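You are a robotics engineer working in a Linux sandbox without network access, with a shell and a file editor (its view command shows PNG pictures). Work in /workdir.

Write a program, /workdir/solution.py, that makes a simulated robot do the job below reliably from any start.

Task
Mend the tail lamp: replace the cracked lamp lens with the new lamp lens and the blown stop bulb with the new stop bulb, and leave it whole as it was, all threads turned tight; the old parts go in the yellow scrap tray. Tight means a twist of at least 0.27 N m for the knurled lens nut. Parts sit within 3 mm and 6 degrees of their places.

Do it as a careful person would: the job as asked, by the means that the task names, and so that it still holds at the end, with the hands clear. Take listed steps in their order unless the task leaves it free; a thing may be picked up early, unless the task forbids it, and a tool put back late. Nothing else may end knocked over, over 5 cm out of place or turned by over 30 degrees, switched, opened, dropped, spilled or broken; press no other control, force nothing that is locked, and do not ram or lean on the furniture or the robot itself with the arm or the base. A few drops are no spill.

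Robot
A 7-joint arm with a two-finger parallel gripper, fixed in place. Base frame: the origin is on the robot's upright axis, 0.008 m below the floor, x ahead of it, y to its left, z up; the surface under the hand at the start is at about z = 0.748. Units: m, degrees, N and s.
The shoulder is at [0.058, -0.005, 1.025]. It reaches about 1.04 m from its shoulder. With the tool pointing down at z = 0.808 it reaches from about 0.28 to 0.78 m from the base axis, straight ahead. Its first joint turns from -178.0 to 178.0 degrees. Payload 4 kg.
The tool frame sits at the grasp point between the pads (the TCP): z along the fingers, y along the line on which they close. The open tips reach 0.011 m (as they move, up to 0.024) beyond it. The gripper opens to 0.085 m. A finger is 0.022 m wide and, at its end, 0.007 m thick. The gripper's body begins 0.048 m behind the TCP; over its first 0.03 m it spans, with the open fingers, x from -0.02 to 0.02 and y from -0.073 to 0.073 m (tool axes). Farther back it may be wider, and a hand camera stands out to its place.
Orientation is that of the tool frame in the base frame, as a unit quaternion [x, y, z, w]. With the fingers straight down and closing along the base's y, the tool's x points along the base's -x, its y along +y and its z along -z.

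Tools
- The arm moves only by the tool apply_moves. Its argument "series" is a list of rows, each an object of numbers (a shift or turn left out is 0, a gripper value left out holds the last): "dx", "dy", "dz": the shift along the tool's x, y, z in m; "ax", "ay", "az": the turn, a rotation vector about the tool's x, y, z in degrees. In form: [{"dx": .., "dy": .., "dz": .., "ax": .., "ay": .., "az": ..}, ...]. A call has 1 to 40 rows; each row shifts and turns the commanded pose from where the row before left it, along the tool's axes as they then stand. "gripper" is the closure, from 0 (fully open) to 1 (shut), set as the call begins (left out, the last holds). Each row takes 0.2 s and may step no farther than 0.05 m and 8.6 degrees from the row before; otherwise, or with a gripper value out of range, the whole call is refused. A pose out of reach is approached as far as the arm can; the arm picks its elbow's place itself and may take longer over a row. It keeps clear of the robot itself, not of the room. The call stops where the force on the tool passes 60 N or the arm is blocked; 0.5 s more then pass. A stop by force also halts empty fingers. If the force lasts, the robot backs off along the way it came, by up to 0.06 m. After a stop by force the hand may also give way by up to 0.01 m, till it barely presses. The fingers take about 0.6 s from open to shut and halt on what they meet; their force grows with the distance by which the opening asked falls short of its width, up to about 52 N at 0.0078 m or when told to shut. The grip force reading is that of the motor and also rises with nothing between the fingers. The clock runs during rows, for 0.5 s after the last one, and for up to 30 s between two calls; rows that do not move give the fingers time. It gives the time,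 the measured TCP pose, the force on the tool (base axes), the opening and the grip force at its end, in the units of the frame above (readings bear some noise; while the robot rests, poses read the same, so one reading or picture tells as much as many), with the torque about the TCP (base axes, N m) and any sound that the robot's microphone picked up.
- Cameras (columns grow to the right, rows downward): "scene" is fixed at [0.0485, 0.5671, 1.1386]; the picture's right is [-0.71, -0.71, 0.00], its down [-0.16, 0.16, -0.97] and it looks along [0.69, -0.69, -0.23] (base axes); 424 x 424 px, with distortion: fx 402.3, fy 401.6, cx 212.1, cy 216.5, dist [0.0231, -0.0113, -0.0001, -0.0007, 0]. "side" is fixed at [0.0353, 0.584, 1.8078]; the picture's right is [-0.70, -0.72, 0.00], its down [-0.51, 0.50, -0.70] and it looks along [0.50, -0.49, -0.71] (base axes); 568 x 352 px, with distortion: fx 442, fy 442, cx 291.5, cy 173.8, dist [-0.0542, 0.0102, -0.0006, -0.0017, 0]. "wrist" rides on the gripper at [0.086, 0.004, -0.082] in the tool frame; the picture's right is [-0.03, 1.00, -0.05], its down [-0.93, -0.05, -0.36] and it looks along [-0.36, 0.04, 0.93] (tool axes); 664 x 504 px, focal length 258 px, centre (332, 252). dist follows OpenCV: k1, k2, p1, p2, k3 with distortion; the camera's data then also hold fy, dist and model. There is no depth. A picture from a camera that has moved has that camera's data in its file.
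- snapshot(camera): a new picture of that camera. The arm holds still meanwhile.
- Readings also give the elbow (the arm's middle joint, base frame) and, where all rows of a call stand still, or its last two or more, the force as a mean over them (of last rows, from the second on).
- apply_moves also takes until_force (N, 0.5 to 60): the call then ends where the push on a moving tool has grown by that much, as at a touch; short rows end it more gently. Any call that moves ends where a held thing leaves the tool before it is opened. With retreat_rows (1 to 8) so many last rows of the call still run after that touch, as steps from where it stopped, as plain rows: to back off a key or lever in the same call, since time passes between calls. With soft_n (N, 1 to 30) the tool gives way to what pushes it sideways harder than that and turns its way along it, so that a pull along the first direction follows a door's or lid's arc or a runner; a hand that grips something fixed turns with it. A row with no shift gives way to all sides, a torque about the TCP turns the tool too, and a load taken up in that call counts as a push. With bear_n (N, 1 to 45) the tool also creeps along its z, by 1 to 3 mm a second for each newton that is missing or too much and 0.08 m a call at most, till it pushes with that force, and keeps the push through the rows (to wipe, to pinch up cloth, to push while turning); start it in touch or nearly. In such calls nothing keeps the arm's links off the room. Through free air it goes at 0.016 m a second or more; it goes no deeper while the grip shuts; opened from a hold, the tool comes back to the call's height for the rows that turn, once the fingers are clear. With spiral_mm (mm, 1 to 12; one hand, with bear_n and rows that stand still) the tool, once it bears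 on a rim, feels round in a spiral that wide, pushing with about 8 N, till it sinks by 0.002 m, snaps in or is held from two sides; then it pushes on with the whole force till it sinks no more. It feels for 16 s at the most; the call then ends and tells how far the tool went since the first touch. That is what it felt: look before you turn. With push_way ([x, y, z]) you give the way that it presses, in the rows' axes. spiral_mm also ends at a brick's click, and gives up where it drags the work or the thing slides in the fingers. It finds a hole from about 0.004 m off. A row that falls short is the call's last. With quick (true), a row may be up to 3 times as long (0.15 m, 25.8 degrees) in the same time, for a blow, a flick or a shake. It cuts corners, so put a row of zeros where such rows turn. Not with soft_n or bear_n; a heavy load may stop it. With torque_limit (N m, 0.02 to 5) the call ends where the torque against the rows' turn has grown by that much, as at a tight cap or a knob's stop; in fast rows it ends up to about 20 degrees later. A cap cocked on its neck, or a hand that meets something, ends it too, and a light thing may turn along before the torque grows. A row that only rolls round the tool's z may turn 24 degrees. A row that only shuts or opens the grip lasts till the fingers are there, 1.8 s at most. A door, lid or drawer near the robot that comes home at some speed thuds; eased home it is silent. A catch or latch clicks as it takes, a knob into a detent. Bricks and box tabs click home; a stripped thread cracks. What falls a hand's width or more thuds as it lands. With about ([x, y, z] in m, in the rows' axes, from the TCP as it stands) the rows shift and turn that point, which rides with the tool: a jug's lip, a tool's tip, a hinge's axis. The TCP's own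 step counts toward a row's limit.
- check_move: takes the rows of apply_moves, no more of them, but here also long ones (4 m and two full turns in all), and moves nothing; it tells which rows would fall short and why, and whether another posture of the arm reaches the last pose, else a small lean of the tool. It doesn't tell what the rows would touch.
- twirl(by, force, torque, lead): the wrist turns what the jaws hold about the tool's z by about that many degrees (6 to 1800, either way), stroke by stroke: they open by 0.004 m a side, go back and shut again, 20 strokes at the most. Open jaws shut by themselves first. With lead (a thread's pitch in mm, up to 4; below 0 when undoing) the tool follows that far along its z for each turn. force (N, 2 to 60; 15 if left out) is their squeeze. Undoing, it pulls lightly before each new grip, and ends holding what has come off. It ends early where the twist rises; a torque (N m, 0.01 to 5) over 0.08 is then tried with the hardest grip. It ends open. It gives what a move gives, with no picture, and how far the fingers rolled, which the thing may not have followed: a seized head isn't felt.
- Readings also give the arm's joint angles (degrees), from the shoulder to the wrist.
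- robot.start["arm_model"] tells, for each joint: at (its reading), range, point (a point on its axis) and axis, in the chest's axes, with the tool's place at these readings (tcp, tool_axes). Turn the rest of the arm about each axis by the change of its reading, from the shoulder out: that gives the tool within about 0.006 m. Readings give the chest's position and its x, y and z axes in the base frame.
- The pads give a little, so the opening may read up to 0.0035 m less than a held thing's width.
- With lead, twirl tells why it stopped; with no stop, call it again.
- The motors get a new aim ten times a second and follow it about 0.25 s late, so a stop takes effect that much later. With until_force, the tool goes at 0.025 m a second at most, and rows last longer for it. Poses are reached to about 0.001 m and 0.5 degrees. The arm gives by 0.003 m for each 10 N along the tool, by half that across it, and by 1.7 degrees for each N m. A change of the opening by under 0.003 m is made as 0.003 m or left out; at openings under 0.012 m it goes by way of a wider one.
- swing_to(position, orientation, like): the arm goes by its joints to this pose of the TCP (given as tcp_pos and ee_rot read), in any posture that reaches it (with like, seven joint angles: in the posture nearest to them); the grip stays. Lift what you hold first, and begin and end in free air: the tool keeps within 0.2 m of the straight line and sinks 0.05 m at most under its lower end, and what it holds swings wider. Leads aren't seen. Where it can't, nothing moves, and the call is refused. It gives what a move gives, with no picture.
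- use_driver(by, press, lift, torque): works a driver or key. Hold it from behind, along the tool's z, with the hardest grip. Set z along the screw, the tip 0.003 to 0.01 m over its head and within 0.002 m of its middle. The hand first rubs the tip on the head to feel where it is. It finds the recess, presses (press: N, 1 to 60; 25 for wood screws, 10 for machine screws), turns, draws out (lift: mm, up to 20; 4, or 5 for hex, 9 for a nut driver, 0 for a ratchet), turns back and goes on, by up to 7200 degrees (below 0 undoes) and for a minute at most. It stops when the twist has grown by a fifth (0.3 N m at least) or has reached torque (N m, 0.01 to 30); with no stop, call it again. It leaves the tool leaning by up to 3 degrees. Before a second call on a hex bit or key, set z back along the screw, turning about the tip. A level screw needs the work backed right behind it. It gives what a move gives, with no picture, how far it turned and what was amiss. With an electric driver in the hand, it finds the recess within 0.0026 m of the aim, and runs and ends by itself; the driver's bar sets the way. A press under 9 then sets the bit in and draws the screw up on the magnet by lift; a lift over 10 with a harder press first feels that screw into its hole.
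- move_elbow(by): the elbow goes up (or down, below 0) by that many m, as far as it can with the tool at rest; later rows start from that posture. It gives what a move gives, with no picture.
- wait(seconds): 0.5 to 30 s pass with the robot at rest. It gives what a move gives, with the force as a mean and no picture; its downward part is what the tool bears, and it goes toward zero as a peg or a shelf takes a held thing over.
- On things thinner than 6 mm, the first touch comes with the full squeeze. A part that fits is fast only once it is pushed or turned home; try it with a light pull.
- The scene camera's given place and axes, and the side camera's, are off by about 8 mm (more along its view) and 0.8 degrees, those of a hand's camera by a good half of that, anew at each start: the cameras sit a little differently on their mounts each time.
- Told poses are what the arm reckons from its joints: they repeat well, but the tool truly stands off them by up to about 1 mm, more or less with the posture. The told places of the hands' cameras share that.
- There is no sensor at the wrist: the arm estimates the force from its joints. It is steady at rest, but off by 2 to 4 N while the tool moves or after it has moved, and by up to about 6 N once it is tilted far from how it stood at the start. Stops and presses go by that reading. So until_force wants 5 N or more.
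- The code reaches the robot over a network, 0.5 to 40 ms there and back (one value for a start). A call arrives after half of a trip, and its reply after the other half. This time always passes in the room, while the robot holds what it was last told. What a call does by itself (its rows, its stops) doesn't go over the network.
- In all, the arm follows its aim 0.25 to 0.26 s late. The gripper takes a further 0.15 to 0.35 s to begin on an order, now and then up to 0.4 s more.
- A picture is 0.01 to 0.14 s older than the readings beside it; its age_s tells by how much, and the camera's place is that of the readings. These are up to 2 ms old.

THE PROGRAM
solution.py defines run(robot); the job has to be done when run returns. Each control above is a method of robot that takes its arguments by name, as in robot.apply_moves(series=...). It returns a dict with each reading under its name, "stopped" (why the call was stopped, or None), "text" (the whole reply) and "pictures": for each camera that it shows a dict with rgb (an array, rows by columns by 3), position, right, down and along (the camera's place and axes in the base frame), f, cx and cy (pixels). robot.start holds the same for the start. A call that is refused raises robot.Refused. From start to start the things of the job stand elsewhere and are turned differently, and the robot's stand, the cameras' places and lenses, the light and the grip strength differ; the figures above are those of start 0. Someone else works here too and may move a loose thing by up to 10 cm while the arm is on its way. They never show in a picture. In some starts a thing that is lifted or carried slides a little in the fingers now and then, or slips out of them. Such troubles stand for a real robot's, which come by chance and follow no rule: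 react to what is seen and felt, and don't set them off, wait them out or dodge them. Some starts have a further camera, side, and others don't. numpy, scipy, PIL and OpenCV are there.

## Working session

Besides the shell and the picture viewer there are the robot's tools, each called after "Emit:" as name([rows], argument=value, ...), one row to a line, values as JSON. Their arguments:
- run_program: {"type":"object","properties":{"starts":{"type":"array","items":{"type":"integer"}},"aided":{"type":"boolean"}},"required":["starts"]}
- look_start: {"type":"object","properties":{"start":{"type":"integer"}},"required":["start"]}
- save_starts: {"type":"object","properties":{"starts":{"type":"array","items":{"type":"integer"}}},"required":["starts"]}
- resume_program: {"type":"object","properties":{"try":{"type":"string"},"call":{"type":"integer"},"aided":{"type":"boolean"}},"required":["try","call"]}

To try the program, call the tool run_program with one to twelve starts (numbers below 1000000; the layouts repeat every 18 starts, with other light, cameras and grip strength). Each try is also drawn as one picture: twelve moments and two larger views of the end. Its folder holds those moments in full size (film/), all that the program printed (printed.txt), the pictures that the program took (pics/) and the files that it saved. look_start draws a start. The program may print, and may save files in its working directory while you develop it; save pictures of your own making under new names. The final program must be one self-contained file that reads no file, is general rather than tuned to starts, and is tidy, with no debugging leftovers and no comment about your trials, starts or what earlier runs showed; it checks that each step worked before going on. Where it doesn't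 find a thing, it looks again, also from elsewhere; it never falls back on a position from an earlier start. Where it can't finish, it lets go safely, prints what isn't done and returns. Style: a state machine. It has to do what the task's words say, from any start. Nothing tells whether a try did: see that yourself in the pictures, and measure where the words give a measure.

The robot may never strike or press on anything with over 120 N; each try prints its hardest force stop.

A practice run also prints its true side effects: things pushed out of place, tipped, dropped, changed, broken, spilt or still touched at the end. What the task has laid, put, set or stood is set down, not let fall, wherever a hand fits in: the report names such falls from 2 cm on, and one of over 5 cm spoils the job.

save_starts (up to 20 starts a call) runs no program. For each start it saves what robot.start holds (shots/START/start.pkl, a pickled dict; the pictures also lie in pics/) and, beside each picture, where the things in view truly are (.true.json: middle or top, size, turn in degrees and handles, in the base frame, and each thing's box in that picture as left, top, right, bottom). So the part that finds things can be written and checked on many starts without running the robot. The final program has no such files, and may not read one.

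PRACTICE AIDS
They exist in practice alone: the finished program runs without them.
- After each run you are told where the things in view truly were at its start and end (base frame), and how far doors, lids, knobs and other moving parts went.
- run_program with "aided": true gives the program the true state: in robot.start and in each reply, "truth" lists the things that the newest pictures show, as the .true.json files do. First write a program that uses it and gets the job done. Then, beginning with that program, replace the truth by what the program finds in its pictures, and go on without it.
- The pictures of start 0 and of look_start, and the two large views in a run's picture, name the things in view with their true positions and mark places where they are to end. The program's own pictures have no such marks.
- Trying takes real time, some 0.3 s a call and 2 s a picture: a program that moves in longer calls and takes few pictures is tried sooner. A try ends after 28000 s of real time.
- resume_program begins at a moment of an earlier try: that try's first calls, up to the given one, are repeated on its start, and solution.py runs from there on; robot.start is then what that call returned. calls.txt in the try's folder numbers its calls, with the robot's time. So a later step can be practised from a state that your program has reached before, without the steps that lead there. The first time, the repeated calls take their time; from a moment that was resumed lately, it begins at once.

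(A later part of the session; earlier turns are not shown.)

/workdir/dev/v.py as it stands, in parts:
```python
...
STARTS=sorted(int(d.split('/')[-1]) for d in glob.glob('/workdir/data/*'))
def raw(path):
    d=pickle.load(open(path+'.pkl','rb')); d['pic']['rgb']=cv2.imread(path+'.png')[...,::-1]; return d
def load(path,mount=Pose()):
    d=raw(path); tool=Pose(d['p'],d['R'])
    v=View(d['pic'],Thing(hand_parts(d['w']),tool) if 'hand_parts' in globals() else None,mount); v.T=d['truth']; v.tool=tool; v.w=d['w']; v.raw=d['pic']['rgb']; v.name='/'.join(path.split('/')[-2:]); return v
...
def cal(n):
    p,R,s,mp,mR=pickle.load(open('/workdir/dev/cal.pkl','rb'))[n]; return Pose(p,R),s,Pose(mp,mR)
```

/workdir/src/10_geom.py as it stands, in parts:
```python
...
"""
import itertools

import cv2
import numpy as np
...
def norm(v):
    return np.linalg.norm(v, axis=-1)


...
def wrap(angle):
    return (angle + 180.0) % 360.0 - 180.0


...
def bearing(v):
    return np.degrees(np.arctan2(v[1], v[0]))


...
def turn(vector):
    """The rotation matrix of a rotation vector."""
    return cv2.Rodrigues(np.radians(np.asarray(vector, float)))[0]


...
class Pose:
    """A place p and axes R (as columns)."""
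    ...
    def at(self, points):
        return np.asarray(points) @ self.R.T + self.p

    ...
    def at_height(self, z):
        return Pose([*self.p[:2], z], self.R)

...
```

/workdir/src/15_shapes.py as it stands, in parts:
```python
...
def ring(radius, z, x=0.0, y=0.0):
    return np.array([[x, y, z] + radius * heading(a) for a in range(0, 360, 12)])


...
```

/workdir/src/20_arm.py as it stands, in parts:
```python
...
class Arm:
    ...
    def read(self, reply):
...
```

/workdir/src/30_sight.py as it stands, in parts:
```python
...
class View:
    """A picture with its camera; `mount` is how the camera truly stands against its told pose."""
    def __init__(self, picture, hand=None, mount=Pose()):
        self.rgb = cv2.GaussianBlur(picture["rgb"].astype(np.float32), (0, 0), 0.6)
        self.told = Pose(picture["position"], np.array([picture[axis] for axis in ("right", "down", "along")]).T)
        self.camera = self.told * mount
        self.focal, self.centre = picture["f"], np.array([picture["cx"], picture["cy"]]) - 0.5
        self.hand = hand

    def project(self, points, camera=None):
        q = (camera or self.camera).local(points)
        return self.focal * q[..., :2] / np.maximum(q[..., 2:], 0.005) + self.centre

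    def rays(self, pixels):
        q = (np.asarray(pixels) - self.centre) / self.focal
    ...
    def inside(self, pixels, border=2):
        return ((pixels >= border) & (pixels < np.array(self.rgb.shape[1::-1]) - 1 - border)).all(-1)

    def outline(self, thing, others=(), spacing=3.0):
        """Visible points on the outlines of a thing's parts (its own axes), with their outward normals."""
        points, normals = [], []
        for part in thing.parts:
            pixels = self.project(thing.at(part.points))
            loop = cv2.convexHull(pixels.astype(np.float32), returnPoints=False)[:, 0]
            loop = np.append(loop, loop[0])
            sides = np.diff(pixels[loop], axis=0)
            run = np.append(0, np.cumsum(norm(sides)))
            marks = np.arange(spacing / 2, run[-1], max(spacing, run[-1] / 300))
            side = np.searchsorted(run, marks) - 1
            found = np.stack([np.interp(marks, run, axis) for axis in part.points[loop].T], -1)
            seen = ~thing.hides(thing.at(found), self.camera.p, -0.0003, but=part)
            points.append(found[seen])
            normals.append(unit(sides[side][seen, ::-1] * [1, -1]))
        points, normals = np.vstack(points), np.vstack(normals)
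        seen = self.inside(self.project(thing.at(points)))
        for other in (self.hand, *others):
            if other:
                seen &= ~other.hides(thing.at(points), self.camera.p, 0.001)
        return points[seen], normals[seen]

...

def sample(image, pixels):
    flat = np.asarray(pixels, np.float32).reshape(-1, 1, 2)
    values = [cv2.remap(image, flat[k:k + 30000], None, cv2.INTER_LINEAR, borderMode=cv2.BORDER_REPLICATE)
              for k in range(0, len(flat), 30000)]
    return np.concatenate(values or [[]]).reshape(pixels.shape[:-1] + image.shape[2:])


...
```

View /workdir/pics/m1.png

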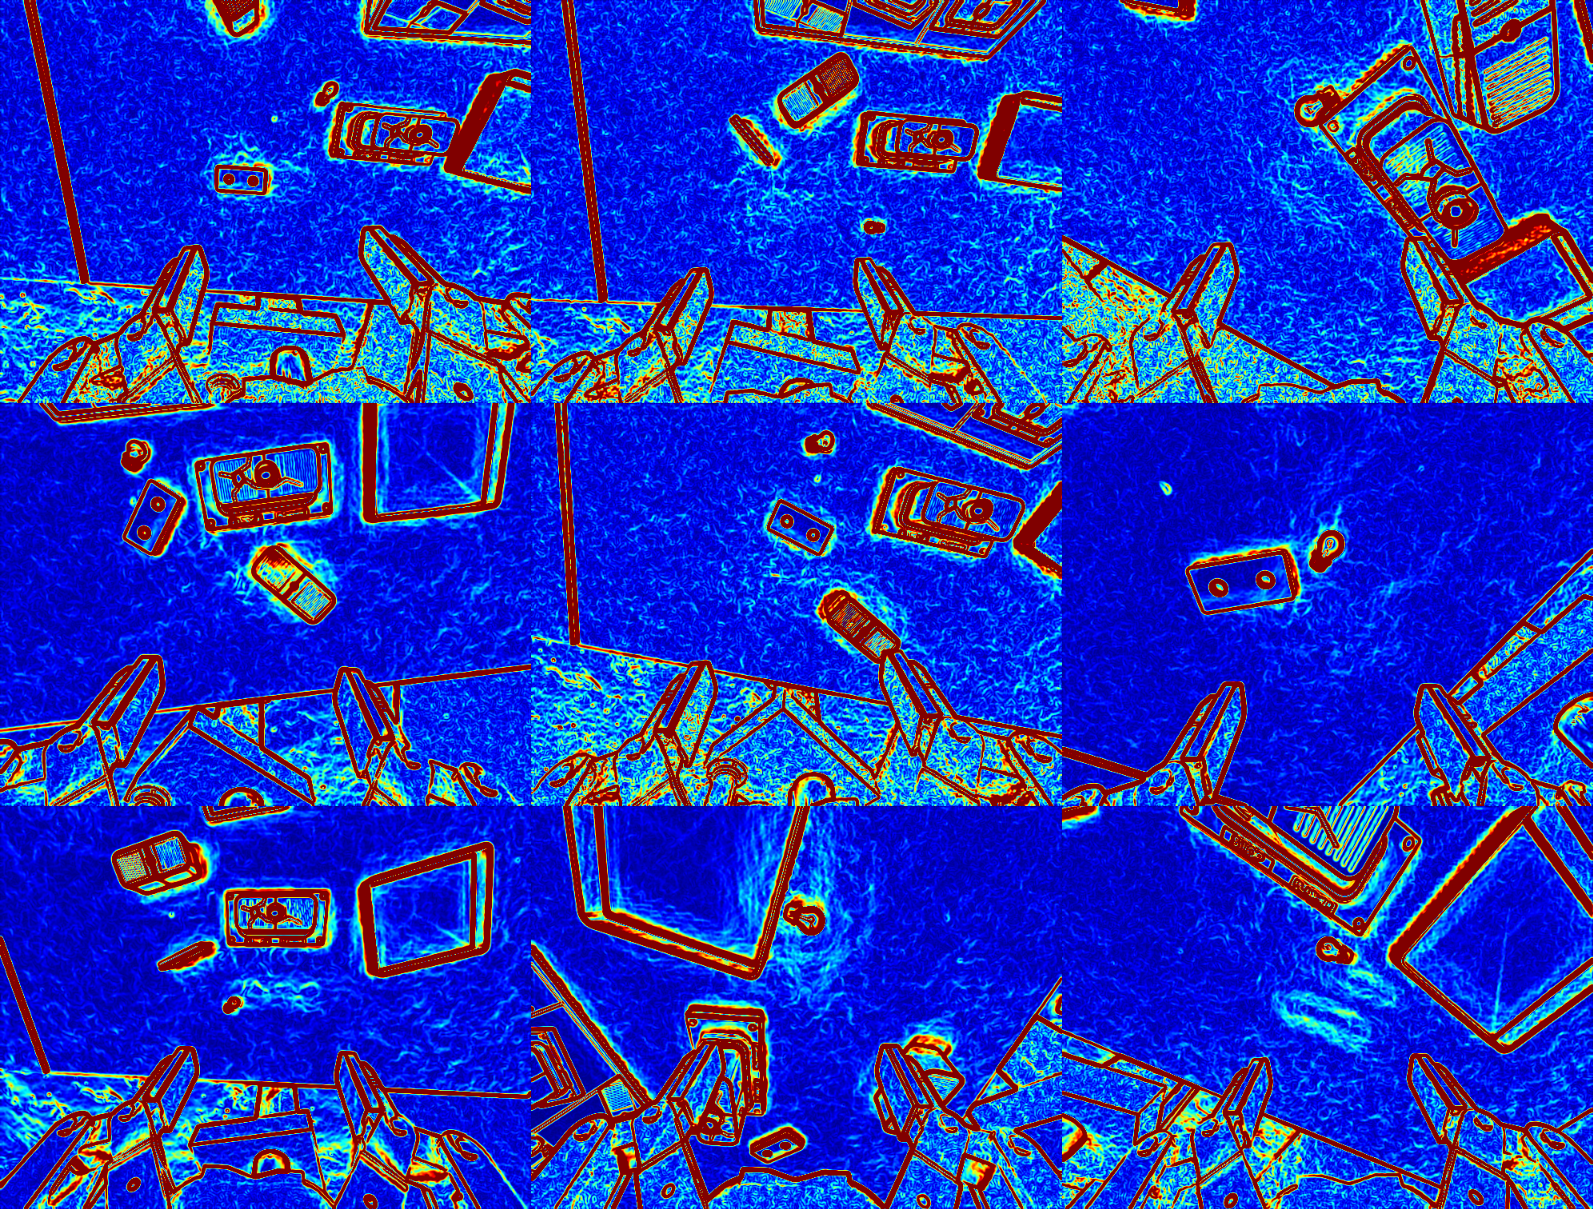

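```bash
cd /workdir && python - <<'E'
s=open('src/30_sight.py').read()
s=s.replace('''        self.hand = hand

''','''        self.hand = hand
        self.clear = np.ones(self.rgb.shape[:2], np.float32)
        for part in hand.parts if hand else ():
            cv2.fillConvexPoly(self.clear, cv2.convexHull(self.project(hand.at(part.points)).astype(np.int32)), 0)
        self.clear = cv2.erode(self.clear, np.ones((9, 9)))

''',1)
s=s.replace('''    def outline(self''','''    @cached_property
    def tints(self):
        """For each colour that matters, how well each pixel has it (0 to 1)."""
        hue, saturation, value = cv2.split(cv2.cvtColor(self.rgb, cv2.COLOR_RGB2HSV))
        log = np.log(cv2.GaussianBlur(self.rgb, (0, 0), 1.2) + 25)
        smooth = np.hypot(norm(cv2.Sobel(log, -1, 1, 0)), norm(cv2.Sobel(log, -1, 0, 1))) < 0.3
        labels, _ = ndimage.label(ndimage.binary_erosion(smooth & (value > 30) & (self.clear > 0), border_value=1))
        area = np.bincount(labels.ravel())
        vivid = np.bincount(labels.ravel(), saturation.ravel()) / area
        table = (area > 0.04 * labels.size) & (vivid > 0.13) & (vivid < 0.58)
        table[0] = False
        table &= np.abs(vivid - vivid[np.argmax(area * table)]) < 0.07
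        bare = ndimage.binary_dilation(table[labels], iterations=3).astype(np.float32)
        bare = cv2.morphologyEx(bare, cv2.MORPH_CLOSE, np.ones((5, 5)))

        def tint(hues, saturations, darkest):
            return (1 - bare) * band(wrap(hue), *hues, 5) * band(saturation, *saturations, 0.06) * band(value, darkest, 999, 15)

        tints = {"bare": bare, "red": tint((-30, 16), (0.62, 2), 40), "amber": tint((17, 48), (0.55, 2), 50),
                 "pink": tint((-35, 24), (0.15, 0.68), 90), "cream": tint((27, 68), (0.15, 0.68), 110),
                 "yellow": tint((30, 66), (0.42, 2), 40), "brass": tint((22, 62), (0.48, 2), 15),
                 "grey": tint((-999, 999), (-1, 0.2), 55), "dark": 1 - band(value, 150, 999, 40)}
        return tints | {"not " + name: 1 - tints[name] for name in ("grey", "yellow")}

    def sees(self, points):
        pixels = self.project(points)
        return self.inside(pixels) * sample(self.clear, pixels)

    def outline(self''',1)
s=s.replace('''def sample(image''','''def band(values, low, high, soft):
    return np.clip(np.minimum(values - low, high - values) / (2 * soft) + 0.5, 0, 1)


def sample(image''',1)
s+='''def tint_at(views, name, points, unseen=0.0):
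    """How well points have a colour, as the mean over the views that see them."""
    seen = [view.sees(points) for view in views]
    total = sum(weight * sample(view.tints[name], view.project(points)) for view, weight in zip(views, seen))
    return (total + 0.05 * unseen) / (sum(seen) + 0.05)


def grid(centre, extent, cell):
    steps = np.arange(-extent, extent + cell / 2, cell)
    return centre + steps[None, :, None] * X + steps[:, None, None] * Y


def sightings(marks, views, centre, extent, count):
    """The poses on the level of `centre` where the coloured marks match best, with their scores."""
    cell = 0.003
    plan = grid(centre, extent + 0.12, cell)
    maps = {name: cv2.GaussianBlur(tint_at(views, name, plan + points[0, 2] * Z, 0.5 * name.startswith("not")), (0, 0), 0.8)
            for name, points in marks.items()}
    places = plan[(tint_at(views, "bare", plan + 0.012 * Z, 1.0) < 0.6) & (norm(plan - centre) < extent)]
    yaws = np.arange(0, 360, 10)
    scores = np.ones((len(yaws), len(places)))
    for score, yaw in zip(scores, yaws):
        for name, points in marks.items():
            cells = np.rint((places[:, None] + points @ turn(yaw * Z).T - plan[0, 0])[..., :2] / cell).astype(int)
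            score *= maps[name][tuple(cells.clip(0, len(plan) - 1).T[::-1])].mean(0)
    for _ in range(count):
        if not (scores > 0.1).any():
            break
        yaw, place = np.unravel_index(scores.argmax(), scores.shape)
        yield Pose(places[place], turn(yaws[yaw] * Z)), scores[yaw, place]
        scores[:, norm(places - places[place]) < 0.015] = 0


def patch(xs, ys, z):
    return np.array([[x, y, z] for x in xs for y in ys])


def two_tone(first, second, z):
    half = patch((0.016, 0.035, 0.054), (-0.019, 0, 0.019), z)
    return {first: half * [-1, 1, 1], second: half}


def grey_dot(z):
    return {"grey": ring(0.006, z)[::5], "not grey": ring(0.019, z)[::3]}


LAMP_MARKS = two_tone("pink", "cream", LENS_TOP) | {"grey": ring(0.005, LENS_TOP + NUT_RIM)[::5]}
LENS_MARKS = two_tone("red", "amber", LENS_HEIGHT)
BULB_MARKS = grey_dot(GLOBE_RADIUS) | {"brass": patch((0.018, 0.023), (-0.003, 0.003), 0.009)}
NUT_MARKS = grey_dot(NUT_RIM)
TRAY_MARKS = {"yellow": patch((-0.085, 0, 0.085), (-0.07, 0, 0.07), TRAY_HEIGHT),
              "not yellow": np.vstack([patch((-0.113, 0.113), (-0.06, 0.06), TRAY_HEIGHT), patch((-0.08, 0.08), (-0.091, 0.091), TRAY_HEIGHT)])}
LYING = Pose(GLOBE_RADIUS * Z, turn((BULB_SAG - 90) * Y))


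'''
open('src/30_sight.py','w').write(s)
s=open('src/10_geom.py').read()
s=s.replace("import itertools\n","import itertools\nfrom functools import cached_property\n")
open('src/10_geom.py','w').write(s)
E
cat > dev/t3.py <<'E'
exec(open('dev/v.py').read())
for n in STARTS:
    P,s,m=cal(n); T=raw(f'data/{n}/x_t1')['truth']
    vs=[load(f'data/{n}/x_{k}',m) for k in ('o0','o1','o2')]; t0=time.time(); line=f'{n:3d}'
    for name,marks,views in (('cracked lamp lens',LAMP_MARKS,[load(f'data/{n}/x_o1')]),('new lamp lens',LENS_MARKS,vs),('new stop bulb',BULB_MARKS,vs),('yellow scrap tray',TRAY_MARKS,vs)):
        c=np.array(T[name]['centre']); r=[(norm((p.p-c)[:2]),sc) for p,sc in sightings(marks,views,P.p if len(views)>1 else P.at_height(.748).p,.55,8)]
        far=[sc for d,sc in r if d>.06]
        line+=f' | {name[-9:]} {r[0][0]*1000:5.1f} {r[0][1]:.2f} other {max(far+[0]):.2f}' if r else ' | none'
    print(line,round(time.time()-t0,1))
# first bearing from the scene picture
e=[]
for n in range(38):
    st=pickle.load(open(f'shots/{n}/start.pkl','rb')); v=View(st['pictures']['scene']); import json
    tr=json.load(open(glob.glob(f'shots/{n}/pics/*scene.true.json')[0])); tr=tr['things'] if isinstance(tr,dict) else tr
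    c=[t for t in tr if t['name']=='cracked lamp lens'][0]['centre']; sh=np.array([.06,0,.77])
    plan=grid(sh,.9,.005); plan=plan[(norm(plan-sh)>.35)&(norm(plan-sh)<.9)]
    w=tint_at([v],'yellow',plan)*(1-tint_at([v],'dark',plan)); w2=tint_at([v],'red',plan)
    e.append([wrap(bearing(ww@(plan-sh))-bearing(c-sh)) for ww in (w,w2,w/w.sum()+w2/w2.sum())])
print(np.round(e).astype(int).T)
E
python dev/t3.py
```

```text
  0 | lamp lens   7.5 0.68 other 0.10 | lamp lens   0.5 0.95 other 0.00 | stop bulb   4.5 0.56 other 0.19 | crap tray   5.4 0.81 other 0.00 2.5
  1 | lamp lens   5.8 0.71 other 0.00 | lamp lens  10.7 0.56 other 0.00 | stop bulb   6.2 0.51 other 0.33 | crap tray   9.2 0.81 other 0.00 2.2
  2 | lamp lens   7.2 0.66 other 0.13 | lamp lens   2.7 0.92 other 0.00 | stop bulb   7.6 0.67 other 0.14 | crap tray  74.6 0.50 other 0.50 1.9
  4 | lamp lens   5.7 0.38 other 0.12 | lamp lens   4.9 0.86 other 0.00 | stop bulb   5.4 0.74 other 0.48 | crap tray  68.9 0.50 other 0.50 1.9
  5 | lamp lens   7.3 0.69 other 0.22 | lamp lens   4.8 0.87 other 0.00 | stop bulb   6.7 0.64 other 0.42 | crap tray  28.5 0.75 other 0.00 2.6
  6 | lamp lens   9.7 0.68 other 0.00 | lamp lens   6.3 0.74 other 0.00 | stop bulb   8.1 0.70 other 0.15 | crap tray 126.3 0.36 other 0.36 2.0
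  7 | lamp lens   9.2 0.65 other 0.00 | lamp lens   4.9 0.96 other 0.00 | stop bulb   4.5 0.47 other 0.21 | crap tray   9.4 0.83 other 0.00 2.1
  8 | lamp lens   4.8 0.68 other 0.11 | lamp lens   9.1 0.38 other 0.00 | stop bulb   5.0 0.65 other 0.40 | crap tray  18.3 0.58 other 0.47 2.3
  9 | lamp lens   7.1 0.71 other 0.11 | lamp lens   4.1 0.82 other 0.00 | stop bulb   4.2 0.55 other 0.19 | crap tray  18.5 0.67 other 0.00 2.4
 10 | lamp lens  12.3 0.66 other 0.15 | lamp lens   1.7 0.91 other 0.00 | stop bulb   7.7 0.65 other 0.18 | crap tray  24.1 0.73 other 0.00 2.2
 11 | lamp lens  17.0 0.69 other 0.00 | lamp lens   2.5 0.95 other 0.00 | stop bulb   4.6 0.68 other 0.43 | crap tray  49.4 0.55 other 0.52 2.1
 12 | lamp lens   4.6 0.69 other 0.29 | lamp lens   1.7 0.95 other 0.00 | stop bulb 387.7 0.50 other 0.50 | crap tray   6.9 0.76 other 0.00 2.3
 13 | lamp lens   7.0 0.73 other 0.12 | lamp lens   2.8 0.93 other 0.00 | stop bulb   6.5 0.64 other 0.34 | crap tray 111.6 0.36 other 0.36 2.1
 14 | lamp lens  16.4 0.49 other 0.00 | lamp lens   5.1 0.56 other 0.00 | stop bulb   6.9 0.61 other 0.10 | crap tray 113.2 0.28 other 0.28 2.0
 15 | lamp lens   6.3 0.62 other 0.00 | lamp lens  17.8 0.46 other 0.00 | stop bulb   4.6 0.44 other 0.12 | crap tray   2.2 0.70 other 0.00 2.2
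 17 | lamp lens  13.2 0.69 other 0.11 | lamp lens   0.7 0.97 other 0.00 | stop bulb   6.8 0.67 other 0.30 | crap tray   7.0 0.60 other 0.00 2.1
 18 | lamp lens   6.3 0.63 other 0.00 | lamp lens   1.2 0.96 other 0.00 | stop bulb   4.9 0.66 other 0.32 | crap tray   9.8 0.62 other 0.00 2.5
 21 | lamp lens  20.0 0.63 other 0.00 | lamp lens   2.4 0.96 other 0.00 | stop bulb   6.4 0.59 other 0.35 | crap tray   6.1 0.93 other 0.00 2.0
 23 | lamp lens   4.3 0.68 other 0.19 | lamp lens   2.2 0.92 other 0.00 | stop bulb   5.7 0.64 other 0.40 | crap tray  22.5 0.75 other 0.00 2.7
[[-15 -18 -16 -15 -14 -15 -10 -13 -11  -4 -12  -9 -11 -13 -14 -15 -10 -12 -16 -14 -17 -17 -16 -10 -14 -12  -9 -10 -17 -10 -10 -11 -11 -16 -17 -12 -11 -11]
 [  1  14   3  15  18  22   7   6  -3  24   7  13   4   8  15  15  20  12   6  17  -1  10  12  19  10   8  -3  17  13   8   9  10  10   9  20   9   4  22]
 [ -7  -2  -9   0   1   4  -1  -4  -8  10  -3   1  -4  -3   0   0   6   0  -5   2 -11  -3  -3   5  -2  -2  -6   4  -3  -2  -1  -1  -1  -2   2  -1  -3   7]]
```

```bash
cd /workdir && for r in 010 011 013; do echo == $r; cut -c1-170 runs/${r}_start0/printed.txt | head -32; done; cat dev/e9.py dev/e11.py
```

```text
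== 010
swing t 348.1 p [0.705, 0.0304, 0.8799] err [-0.1  0.4 -0.1] [ 0.02 -0.16 -0.03] F [-1.2, 0.0, 0.5] T [-0.1, -0.14, 0.13] w 0.04 0.1 q [1.4, 54.4, -3.1, 50.7, 2.5, 74.9, 
grip 0.0400 t 348.8 p [0.7049, 0.0303, 0.8799] err [-0.2  0.3 -0.1] [ 0.02 -0.16 -0.03] F [-1.3, -0.1, 0.6] T [-0.09, -0.15, 0.12] w 0.04 0.0 q [1.4, 54.3, -3.0, 50.7, 2.
go t 350.5 p [0.7047, 0.0302, 0.8236] err [-0.4  0.2 -0.4] [ 0.    0.   -0.03] F [0.4, -1.3, 2.0] T [0.09, 0.13, 0.1] w 0.04 0.1 q [1.3, 57.5, -3.2, 54.7, 3.0, 67.8, 99.9
grip 0.0180 t 351.6 p [0.7047, 0.0302, 0.8235] err [-0.4  0.2 -0.5] [ 0.02 -0.16 -0.03] F [0.4, -1.1, 2.1] T [0.07, 0.13, 0.09] w 0.0224 19.5 q [1.3, 57.5, -3.2, 54.8, 3.
go t 352.8 p [0.7046, 0.0302, 0.8246] err [-0.5  0.2 -0.4] [ 0.02 -0.16 -0.03] F [0.3, 0.0, 1.2] T [-0.09, 0.08, 0.05] w 0.0224 20.2 q [1.3, 57.4, -3.2, 54.7, 3.0, 67.9, 
go t 353.9 p [0.7049, 0.0303, 0.8259] err [-0.2  0.3 -0.1] [ 0.02 -0.16 -0.03] F [-0.4, -0.3, 1.2] T [-0.06, -0.01, 0.03] w 0.0224 19.8 q [1.3, 57.3, -3.2, 54.7, 3.0, 68.
go t 355.0 p [0.705, 0.0301, 0.8268] err [-0.1  0.1 -0.2] [ 0.02 -0.16 -0.03] F [-0.1, 1.5, 0.2] T [-0.32, 0.01, -0.01] w 0.0224 20.2 q [1.3, 57.3, -3.2, 54.6, 3.0, 68.1,
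{'name': 'new stop bulb', 'centre': [0.705, 0.03, 0.81], 'size': [0.024, 0.024, 0.038], 'yaw': 89.0, 'tilt': 0, 'foot_top_z': [0.791, 0.829]}
go t 356.1 p [0.7051, 0.0302, 0.8254] err [ 0.   0.2 -0.1] [ 0.    0.   -0.03] F [-0.6, 2.2, -0.1] T [-0.38, -0.09, 0.0] w 0.0224 19.5 q [1.3, 57.4, -3.2, 54.6, 3.0, 68.0
go t 357.2 p [0.7049, 0.0302, 0.8237] err [-0.2  0.2 -0.3] [ 0.    0.   -0.03] F [-0.4, 1.9, 0.6] T [-0.33, -0.12, 0.03] w 0.0224 20.1 q [1.3, 57.5, -3.2, 54.7, 3.0, 67.9
go t 358.3 p [0.705, 0.0304, 0.8233] err [-0.1  0.4  0.8] [ 0.02 -0.16 -0.03] F [-1.0, 1.1, 3.6] T [-0.22, -0.1, 0.03] w 0.0224 20.2 q [1.3, 57.5, -3.3, 54.7, 3.0, 67.8, 
go t 359.4 p [0.705, 0.0305, 0.8233] err [-0.1  0.5  2.3] [ 0.02 -0.16 -0.03] F [-1.9, 1.1, 6.4] T [-0.24, -0.07, 0.02] w 0.0224 20.5 q [1.3, 57.5, -3.3, 54.7, 3.0, 67.8,
go t 360.6 p [0.705, 0.0305, 0.8232] err [-0.1  0.5  3.7] [ 0.02 -0.16 -0.03] F [-2.6, 1.0, 7.9] T [-0.23, -0.05, 0.04] w 0.0224 20.2 q [1.3, 57.5, -3.3, 54.7, 3.0, 67.8,
go t 361.7 p [0.705, 0.0305, 0.8232] err [-0.1  0.5  5.2] [-0.07 -0.09 -0.03] F [-3.7, 1.0, 10.7] T [-0.24, -0.01, 0.03] w 0.0224 19.7 q [1.3, 57.5, -3.3, 54.7, 3.0, 67.8
go t 362.8 p [0.705, 0.0305, 0.8232] err [-0.1  0.5  6.7] [-0.07 -0.09 -0.03] F [-4.3, 0.9, 12.0] T [-0.24, -0.01, 0.04] w 0.0224 20.2 q [1.3, 57.5, -3.3, 54.7, 3.0, 67.7
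go t 363.9 p [0.7053, 0.0305, 0.8234] err [0.2 0.5 8.4] [-0.05 -0.25 -0.03] F [-5.3, 0.8, 14.6] T [-0.23, 0.0, 0.03] w 0.0224 20.0 q [1.3, 57.5, -3.3, 54.8, 3.0, 67.6, 99
go t 365.0 p [0.7054, 0.0305, 0.8233] err [0.3 0.5 9.8] [-0.05 -0.25 -0.03] F [-5.8, 0.8, 15.9] T [-0.24, 0.0, 0.04] w 0.0224 19.7 q [1.3, 57.5, -3.3, 54.8, 3.0, 67.5, 99
go t 366.1 p [0.7055, 0.0306, 0.8232] err [ 0.4  0.6 11.2] [-0.05 -0.25 -0.03] F [-6.3, 0.8, 17.2] T [-0.24, -0.02, 0.04] w 0.0224 20.5 q [1.3, 57.5, -3.3, 54.9, 3.1, 67.
go t 367.2 p [0.7057, 0.0303, 0.8219] err [ 0.6  0.3 11.4] [-0.05 -0.25 -0.03] F [-5.8, 0.5, 16.8] T [-0.18, 0.13, 0.05] w 0.0224 20.6 q [1.3, 57.6, -3.3, 54.9, 3.1, 67.2
go t 368.3 p [0.7058, 0.0303, 0.82] err [ 0.7  0.3 11. ] [-0.03 -0.41 -0.03] F [-4.6, 1.2, 18.1] T [-0.17, 0.15, 0.13] w 0.0224 20.1 q [1.2, 57.6, -3.3, 55.2, 3.1, 66.8, 
go t 369.4 p [0.7057, 0.03, 0.8194] err [ 0.6  0.  11.9] [ 0.04 -0.32 -0.03] F [-6.6, -0.4, 18.4] T [-0.08, 0.17, 0.12] w 0.0224 20.3 q [1.3, 57.8, -3.3, 55.0, 3.1, 67.0,
go t 370.5 p [0.7057, 0.03, 0.8193] err [ 0.6  0.  13.3] [ 0.04 -0.32 -0.03] F [-7.0, -0.4, 19.6] T [-0.06, 0.18, 0.12] w 0.0224 19.7 q [1.2, 57.8, -3.3, 55.0, 3.1, 67.0,
go t 371.6 p [0.7054, 0.0302, 0.8158] err [ 0.3  0.2 11.3] [-0.05 -0.25 -0.03] F [-7.3, -0.7, 17.0] T [-0.02, 0.15, 0.12] w 0.0224 19.8 q [1.2, 58.0, -3.3, 55.2, 3.1, 66.
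go t 372.8 p [0.7054, 0.03, 0.8148] err [ 0.3  0.  11.8] [-0.05 -0.25 -0.03] F [-7.2, -0.7, 17.6] T [-0.07, 0.12, 0.12] w 0.0221 19.4 q [1.2, 58.1, -3.3, 55.3, 3.1, 66.5,
go t 373.9 p [0.7055, 0.0298, 0.8135] err [ 0.4 -0.2 12. ] [-0.05 -0.25 -0.03] F [-6.7, -0.5, 18.5] T [-0.13, 0.19, 0.13] w 0.0221 19.3 q [1.2, 58.2, -3.3, 55.3, 3.1, 66.
go t 375.0 p [0.7055, 0.0298, 0.8119] err [ 0.4 -0.2 11.9] [-0.05 -0.25 -0.03] F [-7.2, 0.9, 18.6] T [-0.35, 0.18, 0.15] w 0.0221 18.9 q [1.2, 58.3, -3.3, 55.4, 3.1, 66.2
go t 376.1 p [0.7053, 0.0298, 0.8106] err [ 0.2 -0.2 12.1] [-0.05 -0.25 -0.03] F [-6.4, -0.2, 18.5] T [-0.3, 0.03, 0.16] w 0.0221 18.7 q [1.2, 58.4, -3.3, 55.4, 3.2, 66.1
go t 377.2 p [0.7054, 0.0298, 0.8106] err [ 0.3 -0.2 13.6] [-0.05 -0.25 -0.03] F [-7.3, -0.2, 21.1] T [-0.29, 0.08, 0.14] w 0.0221 19.0 q [1.2, 58.4, -3.4, 55.4, 3.2, 66.
{'name': 'new stop bulb', 'centre': [0.705, 0.03, 0.807], 'size': [0.024, 0.024, 0.038], 'yaw': 89.0, 'tilt': 0, 'foot_top_z': [0.788, 0.826]}
go t 378.3 p [0.7052, 0.0299, 0.8107] err [ 0.1 -0.1  0.1] [ 0.02 -0.16 -0.03] F [-0.5, 1.2, 2.2] T [-0.33, -0.19, 0.12] w 0.0221 18.3 q [1.2, 58.4, -3.4, 55.3, 3.2, 66.3
go t 379.4 p [0.7051, 0.0299, 0.8108] err [ 0.  -0.1 -0.8] [ 0.02 -0.16 -0.03] F [-0.7, 1.0, 1.6] T [-0.32, -0.18, 0.12] w 0.0221 18.3 q [1.2, 58.4, -3.4, 55.4, 3.2, 66.3
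go t 380.6 p [0.7051, 0.0299, 0.8126] err [ 0.  -0.1  0. ] [ 0.02 -0.16 -0.03] F [0.6, 0.3, -0.1] T [-0.16, 0.0, 0.07] w 0.0221 18.6 q [1.2, 58.2, -3.5, 55.3, 3.2, 66.5, 
== 011
swing t 348.1 p [0.705, 0.0304, 0.8799] err [-0.1  0.4 -0.1] [ 0.02 -0.16 -0.03] F [-1.2, 0.0, 0.5] T [-0.1, -0.14, 0.13] w 0.04 0.1 q [1.4, 54.4, -3.1, 50.7, 2.5, 74.9, 
grip 0.0400 t 348.8 p [0.7049, 0.0303, 0.8799] err [-0.2  0.3 -0.1] [ 0.02 -0.16 -0.03] F [-1.3, -0.1, 0.6] T [-0.09, -0.15, 0.12] w 0.04 0.0 q [1.4, 54.3, -3.0, 50.7, 2.
go t 351.4 p [0.7048, 0.0302, 0.8205] err [-0.3  0.2  0.5] [-0.07 -0.09 -0.03] F [0.0, 0.9, 0.5] T [-0.24, -0.02, 0.02] w 0.04 0.1 q [1.3, 57.6, -3.2, 55.0, 3.0, 67.3, 99
grip 0.0000 t 352.6 p [0.7048, 0.0302, 0.8206] err [-0.3  0.2  0.6] [-0.07 -0.09 -0.03] F [0.1, 0.9, 0.7] T [-0.24, -0.02, 0.01] w 0.0224 51.3 q [1.3, 57.6, -3.2, 55.0, 3
go t 353.7 p [0.705, 0.0302, 0.8205] err [-0.1  0.2  2.5] [-0.07 -0.09 -0.03] F [-0.6, 0.9, 3.5] T [-0.25, 0.01, 0.02] w 0.0224 51.9 q [1.3, 57.6, -3.3, 55.0, 3.0, 67.3, 
go t 354.8 p [0.7051, 0.0304, 0.8205] err [0.  0.4 4.5] [ 0.02 -0.16 -0.03] F [-2.0, 0.9, 6.3] T [-0.22, 0.05, 0.03] w 0.0224 51.5 q [1.3, 57.7, -3.3, 55.0, 3.0, 67.3, 99
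go t 355.9 p [0.7051, 0.0305, 0.8204] err [0.  0.5 6.4] [-0.05 -0.25 -0.03] F [-3.3, 0.7, 9.1] T [-0.25, 0.08, 0.03] w 0.0224 51.7 q [1.3, 57.7, -3.3, 54.9, 3.0, 67.3, 99
go t 357.0 p [0.7051, 0.0305, 0.8204] err [0.  0.5 8.4] [-0.05 -0.25 -0.03] F [-4.6, 0.6, 11.8] T [-0.26, 0.12, 0.04] w 0.0224 52.0 q [1.3, 57.7, -3.3, 54.9, 3.0, 67.3, 9
go t 358.1 p [0.7051, 0.0305, 0.8204] err [ 0.   0.5 10.4] [-0.05 -0.25 -0.03] F [-5.8, 0.5, 14.4] T [-0.25, 0.14, 0.03] w 0.0224 51.7 q [1.3, 57.7, -3.3, 55.0, 3.1, 67.2
go t 359.3 p [0.7051, 0.0305, 0.8203] err [ 0.   0.5 12.3] [-0.05 -0.25 -0.03] F [-7.0, 0.4, 17.3] T [-0.25, 0.18, 0.03] w 0.0224 51.8 q [1.3, 57.7, -3.3, 55.0, 3.1, 67.2
go t 360.4 p [0.7051, 0.0305, 0.8203] err [ 0.   0.5 14.3] [-0.05 -0.25 -0.03] F [-8.1, 0.4, 20.1] T [-0.26, 0.21, 0.04] w 0.0224 51.5 q [1.3, 57.7, -3.3, 55.0, 3.1, 67.2
go t 361.5 p [0.7049, 0.0305, 0.8194] err [-0.2  0.5 15.4] [-0.05 -0.25 -0.03] F [-10.1, -1.0, 22.6] T [-0.12, 0.2, 0.06] w 0.0224 51.0 q [1.3, 57.7, -3.3, 55.1, 3.1, 67.
{'name': 'new stop bulb', 'centre': [0.705, 0.03, 0.806], 'size': [0.024, 0.024, 0.038], 'yaw': 88.0, 'tilt': 0, 'foot_top_z': [0.787, 0.825]}
go t 362.8 p [0.7049, 0.0305, 0.8194] err [-0.2  0.5  0. ] [ 0.02 -0.16 -0.03] F [-2.5, 0.8, 1.8] T [-0.09, -0.07, 0.05] w 0.0224 51.6 q [1.2, 57.7, -3.4, 55.0, 3.2, 67.2
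go t 363.9 p [0.7049, 0.0305, 0.8194] err [-0.2  0.5 -1. ] [ 0.02 -0.16 -0.03] F [-2.3, 1.3, 1.2] T [-0.09, -0.08, 0.05] w 0.0224 51.4 q [1.2, 57.7, -3.4, 55.0, 3.2, 67.3
go t 365.1 p [0.7049, 0.0305, 0.8194] err [-0.2  0.5 -2. ] [ 0.    0.   -0.03] F [-2.1, 1.7, -1.1] T [-0.08, -0.1, 0.05] w 0.0224 52.2 q [1.2, 57.7, -3.4, 55.0, 3.2, 67.3
go t 366.2 p [0.7049, 0.0305, 0.8194] err [-0.2  0.5 -3. ] [ 0.    0.   -0.03] F [-1.7, 2.0, -3.3] T [-0.09, -0.11, 0.05] w 0.0224 51.6 q [1.2, 57.7, -3.4, 55.0, 3.2, 67.
{'name': 'new stop bulb', 'centre': [0.705, 0.03, 0.806], 'size': [0.024, 0.024, 0.038], 'yaw': 88.0, 'tilt': 0, 'foot_top_z': [0.787, 0.825]}
== 013
roll -8 t 506.3 p [0.7127, -0.0042, 0.856] err [0.3 0.1 0. ] [ 0.11 -0.17  0.14] F [-2.3, 0.3, 1.0] T [-0.32, -0.03, -0.29] w 0.0232 52.1 q [-0.7, 56.8, 0.0, 49.8, -0.3, 
roll -8 t 507.0 p [0.7129, -0.0042, 0.856] err [0.5 0.1 0. ] [-0.06 -0.13  0.3 ] F [-1.8, -2.1, 1.3] T [-0.32, -0.27, -0.09] w 0.0232 51.8 q [-1.2, 56.9, -1.7, 49.7, 1.3,
roll -8 t 507.7 p [0.7132, -0.0041, 0.8559] err [ 0.8  0.2 -0.1] [-0.06  0.04  0.34] F [-1.2, -1.4, -0.3] T [-0.36, -0.16, 0.01] w 0.0232 51.7 q [-1.8, 57.1, -3.4, 49.3, 
roll -8 t 508.4 p [0.7133, -0.0041, 0.8559] err [ 0.9  0.2 -0.1] [-0.16 -0.19  0.61] F [-1.0, -1.7, 0.5] T [-0.18, -0.17, -0.01] w 0.0232 51.7 q [-2.4, 57.1, -5.2, 49.4, 
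[0.713, -0.003, 0.84] 76.0 0
roll 4 t 509.1 p [0.7133, -0.0041, 0.8559] err [ 0.9  0.2 -0.1] [ 0.09 -0.12  1.04] F [-1.0, -2.7, -0.1] T [-0.22, -0.18, 0.05] w 0.0232 52.1 q [-2.2, 57.2, -4.5, 49.3, 3
roll 4 t 509.9 p [0.7132, -0.0041, 0.8559] err [ 0.8  0.2 -0.1] [ 0.02 -0.04  0.99] F [-1.5, -1.9, 0.7] T [-0.24, -0.16, 0.06] w 0.0232 51.9 q [-1.9, 57.1, -3.7, 49.4, 3.
roll 4 t 510.6 p [0.7131, -0.0039, 0.8559] err [ 0.7  0.4 -0.1] [-0.06 -0.13  0.94] F [-2.5, -2.7, 0.7] T [-0.14, -0.28, 0.12] w 0.0227 52.0 q [-1.6, 57.0, -2.9, 49.5, 2.
roll 4 t 511.3 p [0.713, -0.0037, 0.8559] err [ 0.6  0.6 -0.1] [-0.04  0.03  1.03] F [-1.4, -2.3, 1.3] T [-0.17, -0.11, 0.2] w 0.0227 51.8 q [-1.3, 57.1, -2.2, 49.3, 1.7,
roll 4 t 512.0 p [0.7127, -0.0035, 0.8557] err [ 0.3  0.8 -0.3] [ 0.02 -0.23  1.2 ] F [-0.7, -1.8, 1.9] T [-0.18, -0.1, 0.24] w 0.0227 51.9 q [-1.1, 56.8, -1.5, 49.9, 1.0
[0.713, -0.003, 0.84] 61.0 0
roll 4 t 512.7 p [0.7128, -0.0034, 0.8557] err [ 0.4  0.9 -0.3] [ 0.21 -0.11  0.87] F [-3.5, -2.0, 0.7] T [-0.18, -0.3, 0.38] w 0.0227 51.6 q [-0.9, 57.0, -0.7, 49.5, 0.2
roll 4 t 514.2 p [0.7127, -0.0032, 0.8557] err [ 0.3  1.1 -0.3] [ 0.21 -0.12  0.99] F [-0.5, -0.1, 1.5] T [-0.06, -0.36, 0.35] w 0.0227 51.6 q [-0.6, 56.8, 0.0, 49.7, -0.
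roll 4 t 515.6 p [0.7127, -0.0031, 0.8558] err [ 0.3  1.2 -0.2] [ 0.22 -0.14  1.02] F [-1.1, -0.5, -0.1] T [0.13, -0.13, 0.4] w 0.0227 51.8 q [-0.3, 56.7, 0.8, 49.9, -1.1
roll 4 t 516.4 p [0.7127, -0.0031, 0.8558] err [ 0.3  1.2 -0.2] [ 0.22 -0.16  1.42] F [-0.6, -0.6, -1.1] T [-0.01, -0.27, 0.53] w 0.0232 51.6 q [0.0, 56.7, 1.5, 49.9, -1.
roll 4 t 517.1 p [0.7127, -0.003, 0.8558] err [ 0.3  1.3 -0.2] [ 0.08 -0.12  1.63] F [-0.4, 0.1, -2.1] T [-0.07, -0.3, 0.52] w 0.0232 51.5 q [0.3, 56.7, 2.3, 49.9, -2.3, 
[0.713, -0.003, 0.84] 46.0 0
roll 4 t 517.8 p [0.7127, -0.003, 0.8557] err [ 0.3  1.3 -0.3] [ 0.08 -0.13  1.22] F [-0.3, 0.9, -2.0] T [-0.08, 0.0, 0.4] w 0.0232 51.9 q [0.6, 56.7, 3.2, 50.0, -3.1, 73
roll 4 t 518.5 p [0.7126, -0.003, 0.8557] err [ 0.2  1.3 -0.3] [ 0.08 -0.14  0.96] F [-1.5, 0.8, -1.0] T [-0.13, -0.09, 0.34] w 0.0237 52.2 q [1.0, 56.7, 4.0, 50.0, -3.8,
roll 4 t 519.2 p [0.7129, -0.0029, 0.8559] err [ 0.5  1.4 -0.1] [ 0.09 -0.15  1.22] F [-1.3, 0.5, -1.2] T [-0.01, -0.28, 0.28] w 0.0237 51.5 q [1.3, 56.7, 4.7, 50.0, -4.4
roll 4 t 519.9 p [0.7127, -0.0029, 0.8559] err [ 0.3  1.4 -0.1] [-0.05 -0.09  0.68] F [-2.0, 0.2, -2.5] T [-0.06, -0.28, 0.24] w 0.0232 51.4 q [1.6, 56.7, 5.6, 50.0, -5.1
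roll 4 t 520.6 p [0.7129, -0.0028, 0.8559] err [ 0.5  1.5 -0.1] [-0.05 -0.1   0.59] F [-1.9, 0.3, -1.5] T [-0.07, -0.33, 0.08] w 0.0232 51.6 q [2.0, 56.7, 6.5, 50.0, -5.8
[0.713, -0.003, 0.84] 46.0 0
roll 4 t 521.4 p [0.7126, -0.0029, 0.856] err [0.2 1.4 0. ] [-0.07  0.    1.  ] F [-1.1, 1.0, -1.8] T [-0.25, -0.11, 0.3] w 0.0227 51.7 q [2.2, 56.9, 7.1, 49.6, -6.4, 74.
roll 4 t 522.1 p [0.7127, -0.0028, 0.856] err [0.3 1.5 0. ] [ 0.08 -0.09  1.3 ] F [-1.7, -0.6, -1.5] T [-0.03, -0.25, 0.49] w 0.0232 51.9 q [2.4, 56.7, 7.8, 50.1, -7.1, 7
roll 4 t 522.8 p [0.7129, -0.0027, 0.856] err [0.5 1.6 0. ] [-0.01 -0.23  1.19] F [-0.2, 1.8, -1.2] T [-0.24, 0.02, 0.46] w 0.0232 51.4 q [2.7, 56.7, 8.6, 50.1, -7.7, 73.
roll 4 t 523.5 p [0.7129, -0.0026, 0.8559] err [ 0.5  1.7 -0.1] [-0.02 -0.13  1.23] F [-1.6, -0.3, -1.1] T [0.14, -0.1, 0.3] w 0.0237 51.8 q [3.0, 56.7, 9.4, 50.1, -8.4, 
roll 4 t 524.2 p [0.7129, -0.0026, 0.8559] err [ 0.5  1.7 -0.1] [-0.02 -0.14  1.05] F [-0.2, 0.5, -2.2] T [-0.13, 0.08, 0.31] w 0.0237 51.8 q [3.4, 56.8, 10.3, 50.0, -9.1
[0.713, -0.003, 0.84] 46.0 0
roll 4 t 525.0 p [0.7129, -0.0026, 0.8559] err [ 0.5  1.7 -0.1] [-0.14 -0.04  0.79] F [-0.5, 0.5, -1.9] T [-0.21, 0.09, 0.25] w 0.0237 51.6 q [3.7, 56.9, 11.1, 49.9, -9.8
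roll 4 t 525.7 p [0.7128, -0.0026, 0.8559] err [ 0.4  1.7 -0.1] [-0.02  0.08  0.76] F [-1.0, -0.2, -2.5] T [-0.09, 0.02, 0.2] w 0.0232 51.8 q [4.0, 57.0, 11.9, 49.8, -10.
roll 4 t 526.4 p [0.713, -0.0026, 0.8559] err [ 0.6  1.7 -0.1] [ 0.11 -0.16  0.86] F [-0.6, 0.5, -1.4] T [-0.28, -0.13, 0.22] w 0.0227 51.6 q [4.2, 56.8, 12.6, 50.2, -11.
def run(robot):
    x=X(robot)
    T=x.truth
    yaw=14; top=0.831; table=0.748
    f=heading(yaw); l=heading(yaw+90); c=np.array([0.7133,-0.003,0]); s=c+0.034*l
    x.swing(s+0.88*Z,down(yaw-90),like=[0,50,0,50,0,80,104]); x.grip(0.04)
    x.go(s+0.820*Z,step=0.01); x.snap('h0'); x.grip(0.0)
    heard=False
    for k in range(16):
        r=x.go(x.cp-0.002*Z,still=2)
        heard='heard' in r['text']
        if r['force'][2]>40 or heard: break
    x.snap('h2'); print(T['new stop bulb'])
    if not heard:
        x.go(np.r_[x.cp[:2],x.p[2]-0.01],step=0.005)
        for k in range(20):
            r=x.go(R=down(yaw-90-12*(k+1)),turn=4)
            if 'heard' in r['text']: break
        x.snap('h2'); print(T['new stop bulb'])
    x.go(np.r_[x.cp[:2],x.p[2]],step=0.005)
    for k in range(3): x.go(x.cp+0.001*Z,still=2)
    x.snap('h3'); print(T['new stop bulb'])
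def run(robot):
    x=X(robot)
    T=x.truth
    yaw=14; top=0.831; table=0.748
    f=heading(yaw); l=heading(yaw+90); c=np.array([0.7131,-0.0028,0]); s=c+0.034*l
    def roll(a,dz=0,per=24,**kw):
        n=int(np.ceil(abs(a)/per))
        rep=x.note(robot.apply_moves(series=[{'az':a/n,'dz':dz/n}]*n,**kw))
        x.cR=x.cR@Rot.from_euler('z',a,degrees=True).as_matrix(); x.cp=x.cp+x.cR[:,2]*dz
        x.brief('roll %g'%a)
        if rep['stopped'] or kw.get('bear_n'): x.sync()
        return rep
    def show():
        x.snap('n'); t=T['knurled lens nut']; print(t['centre'],t['yaw'],t['tilt'])

    for k in range(4): roll(-8,per=8)
    show()
    for k in range(26):
        roll(4)
        if k%5==4: show()
    show()
    for k in range(8): roll(-2)
    show()
```

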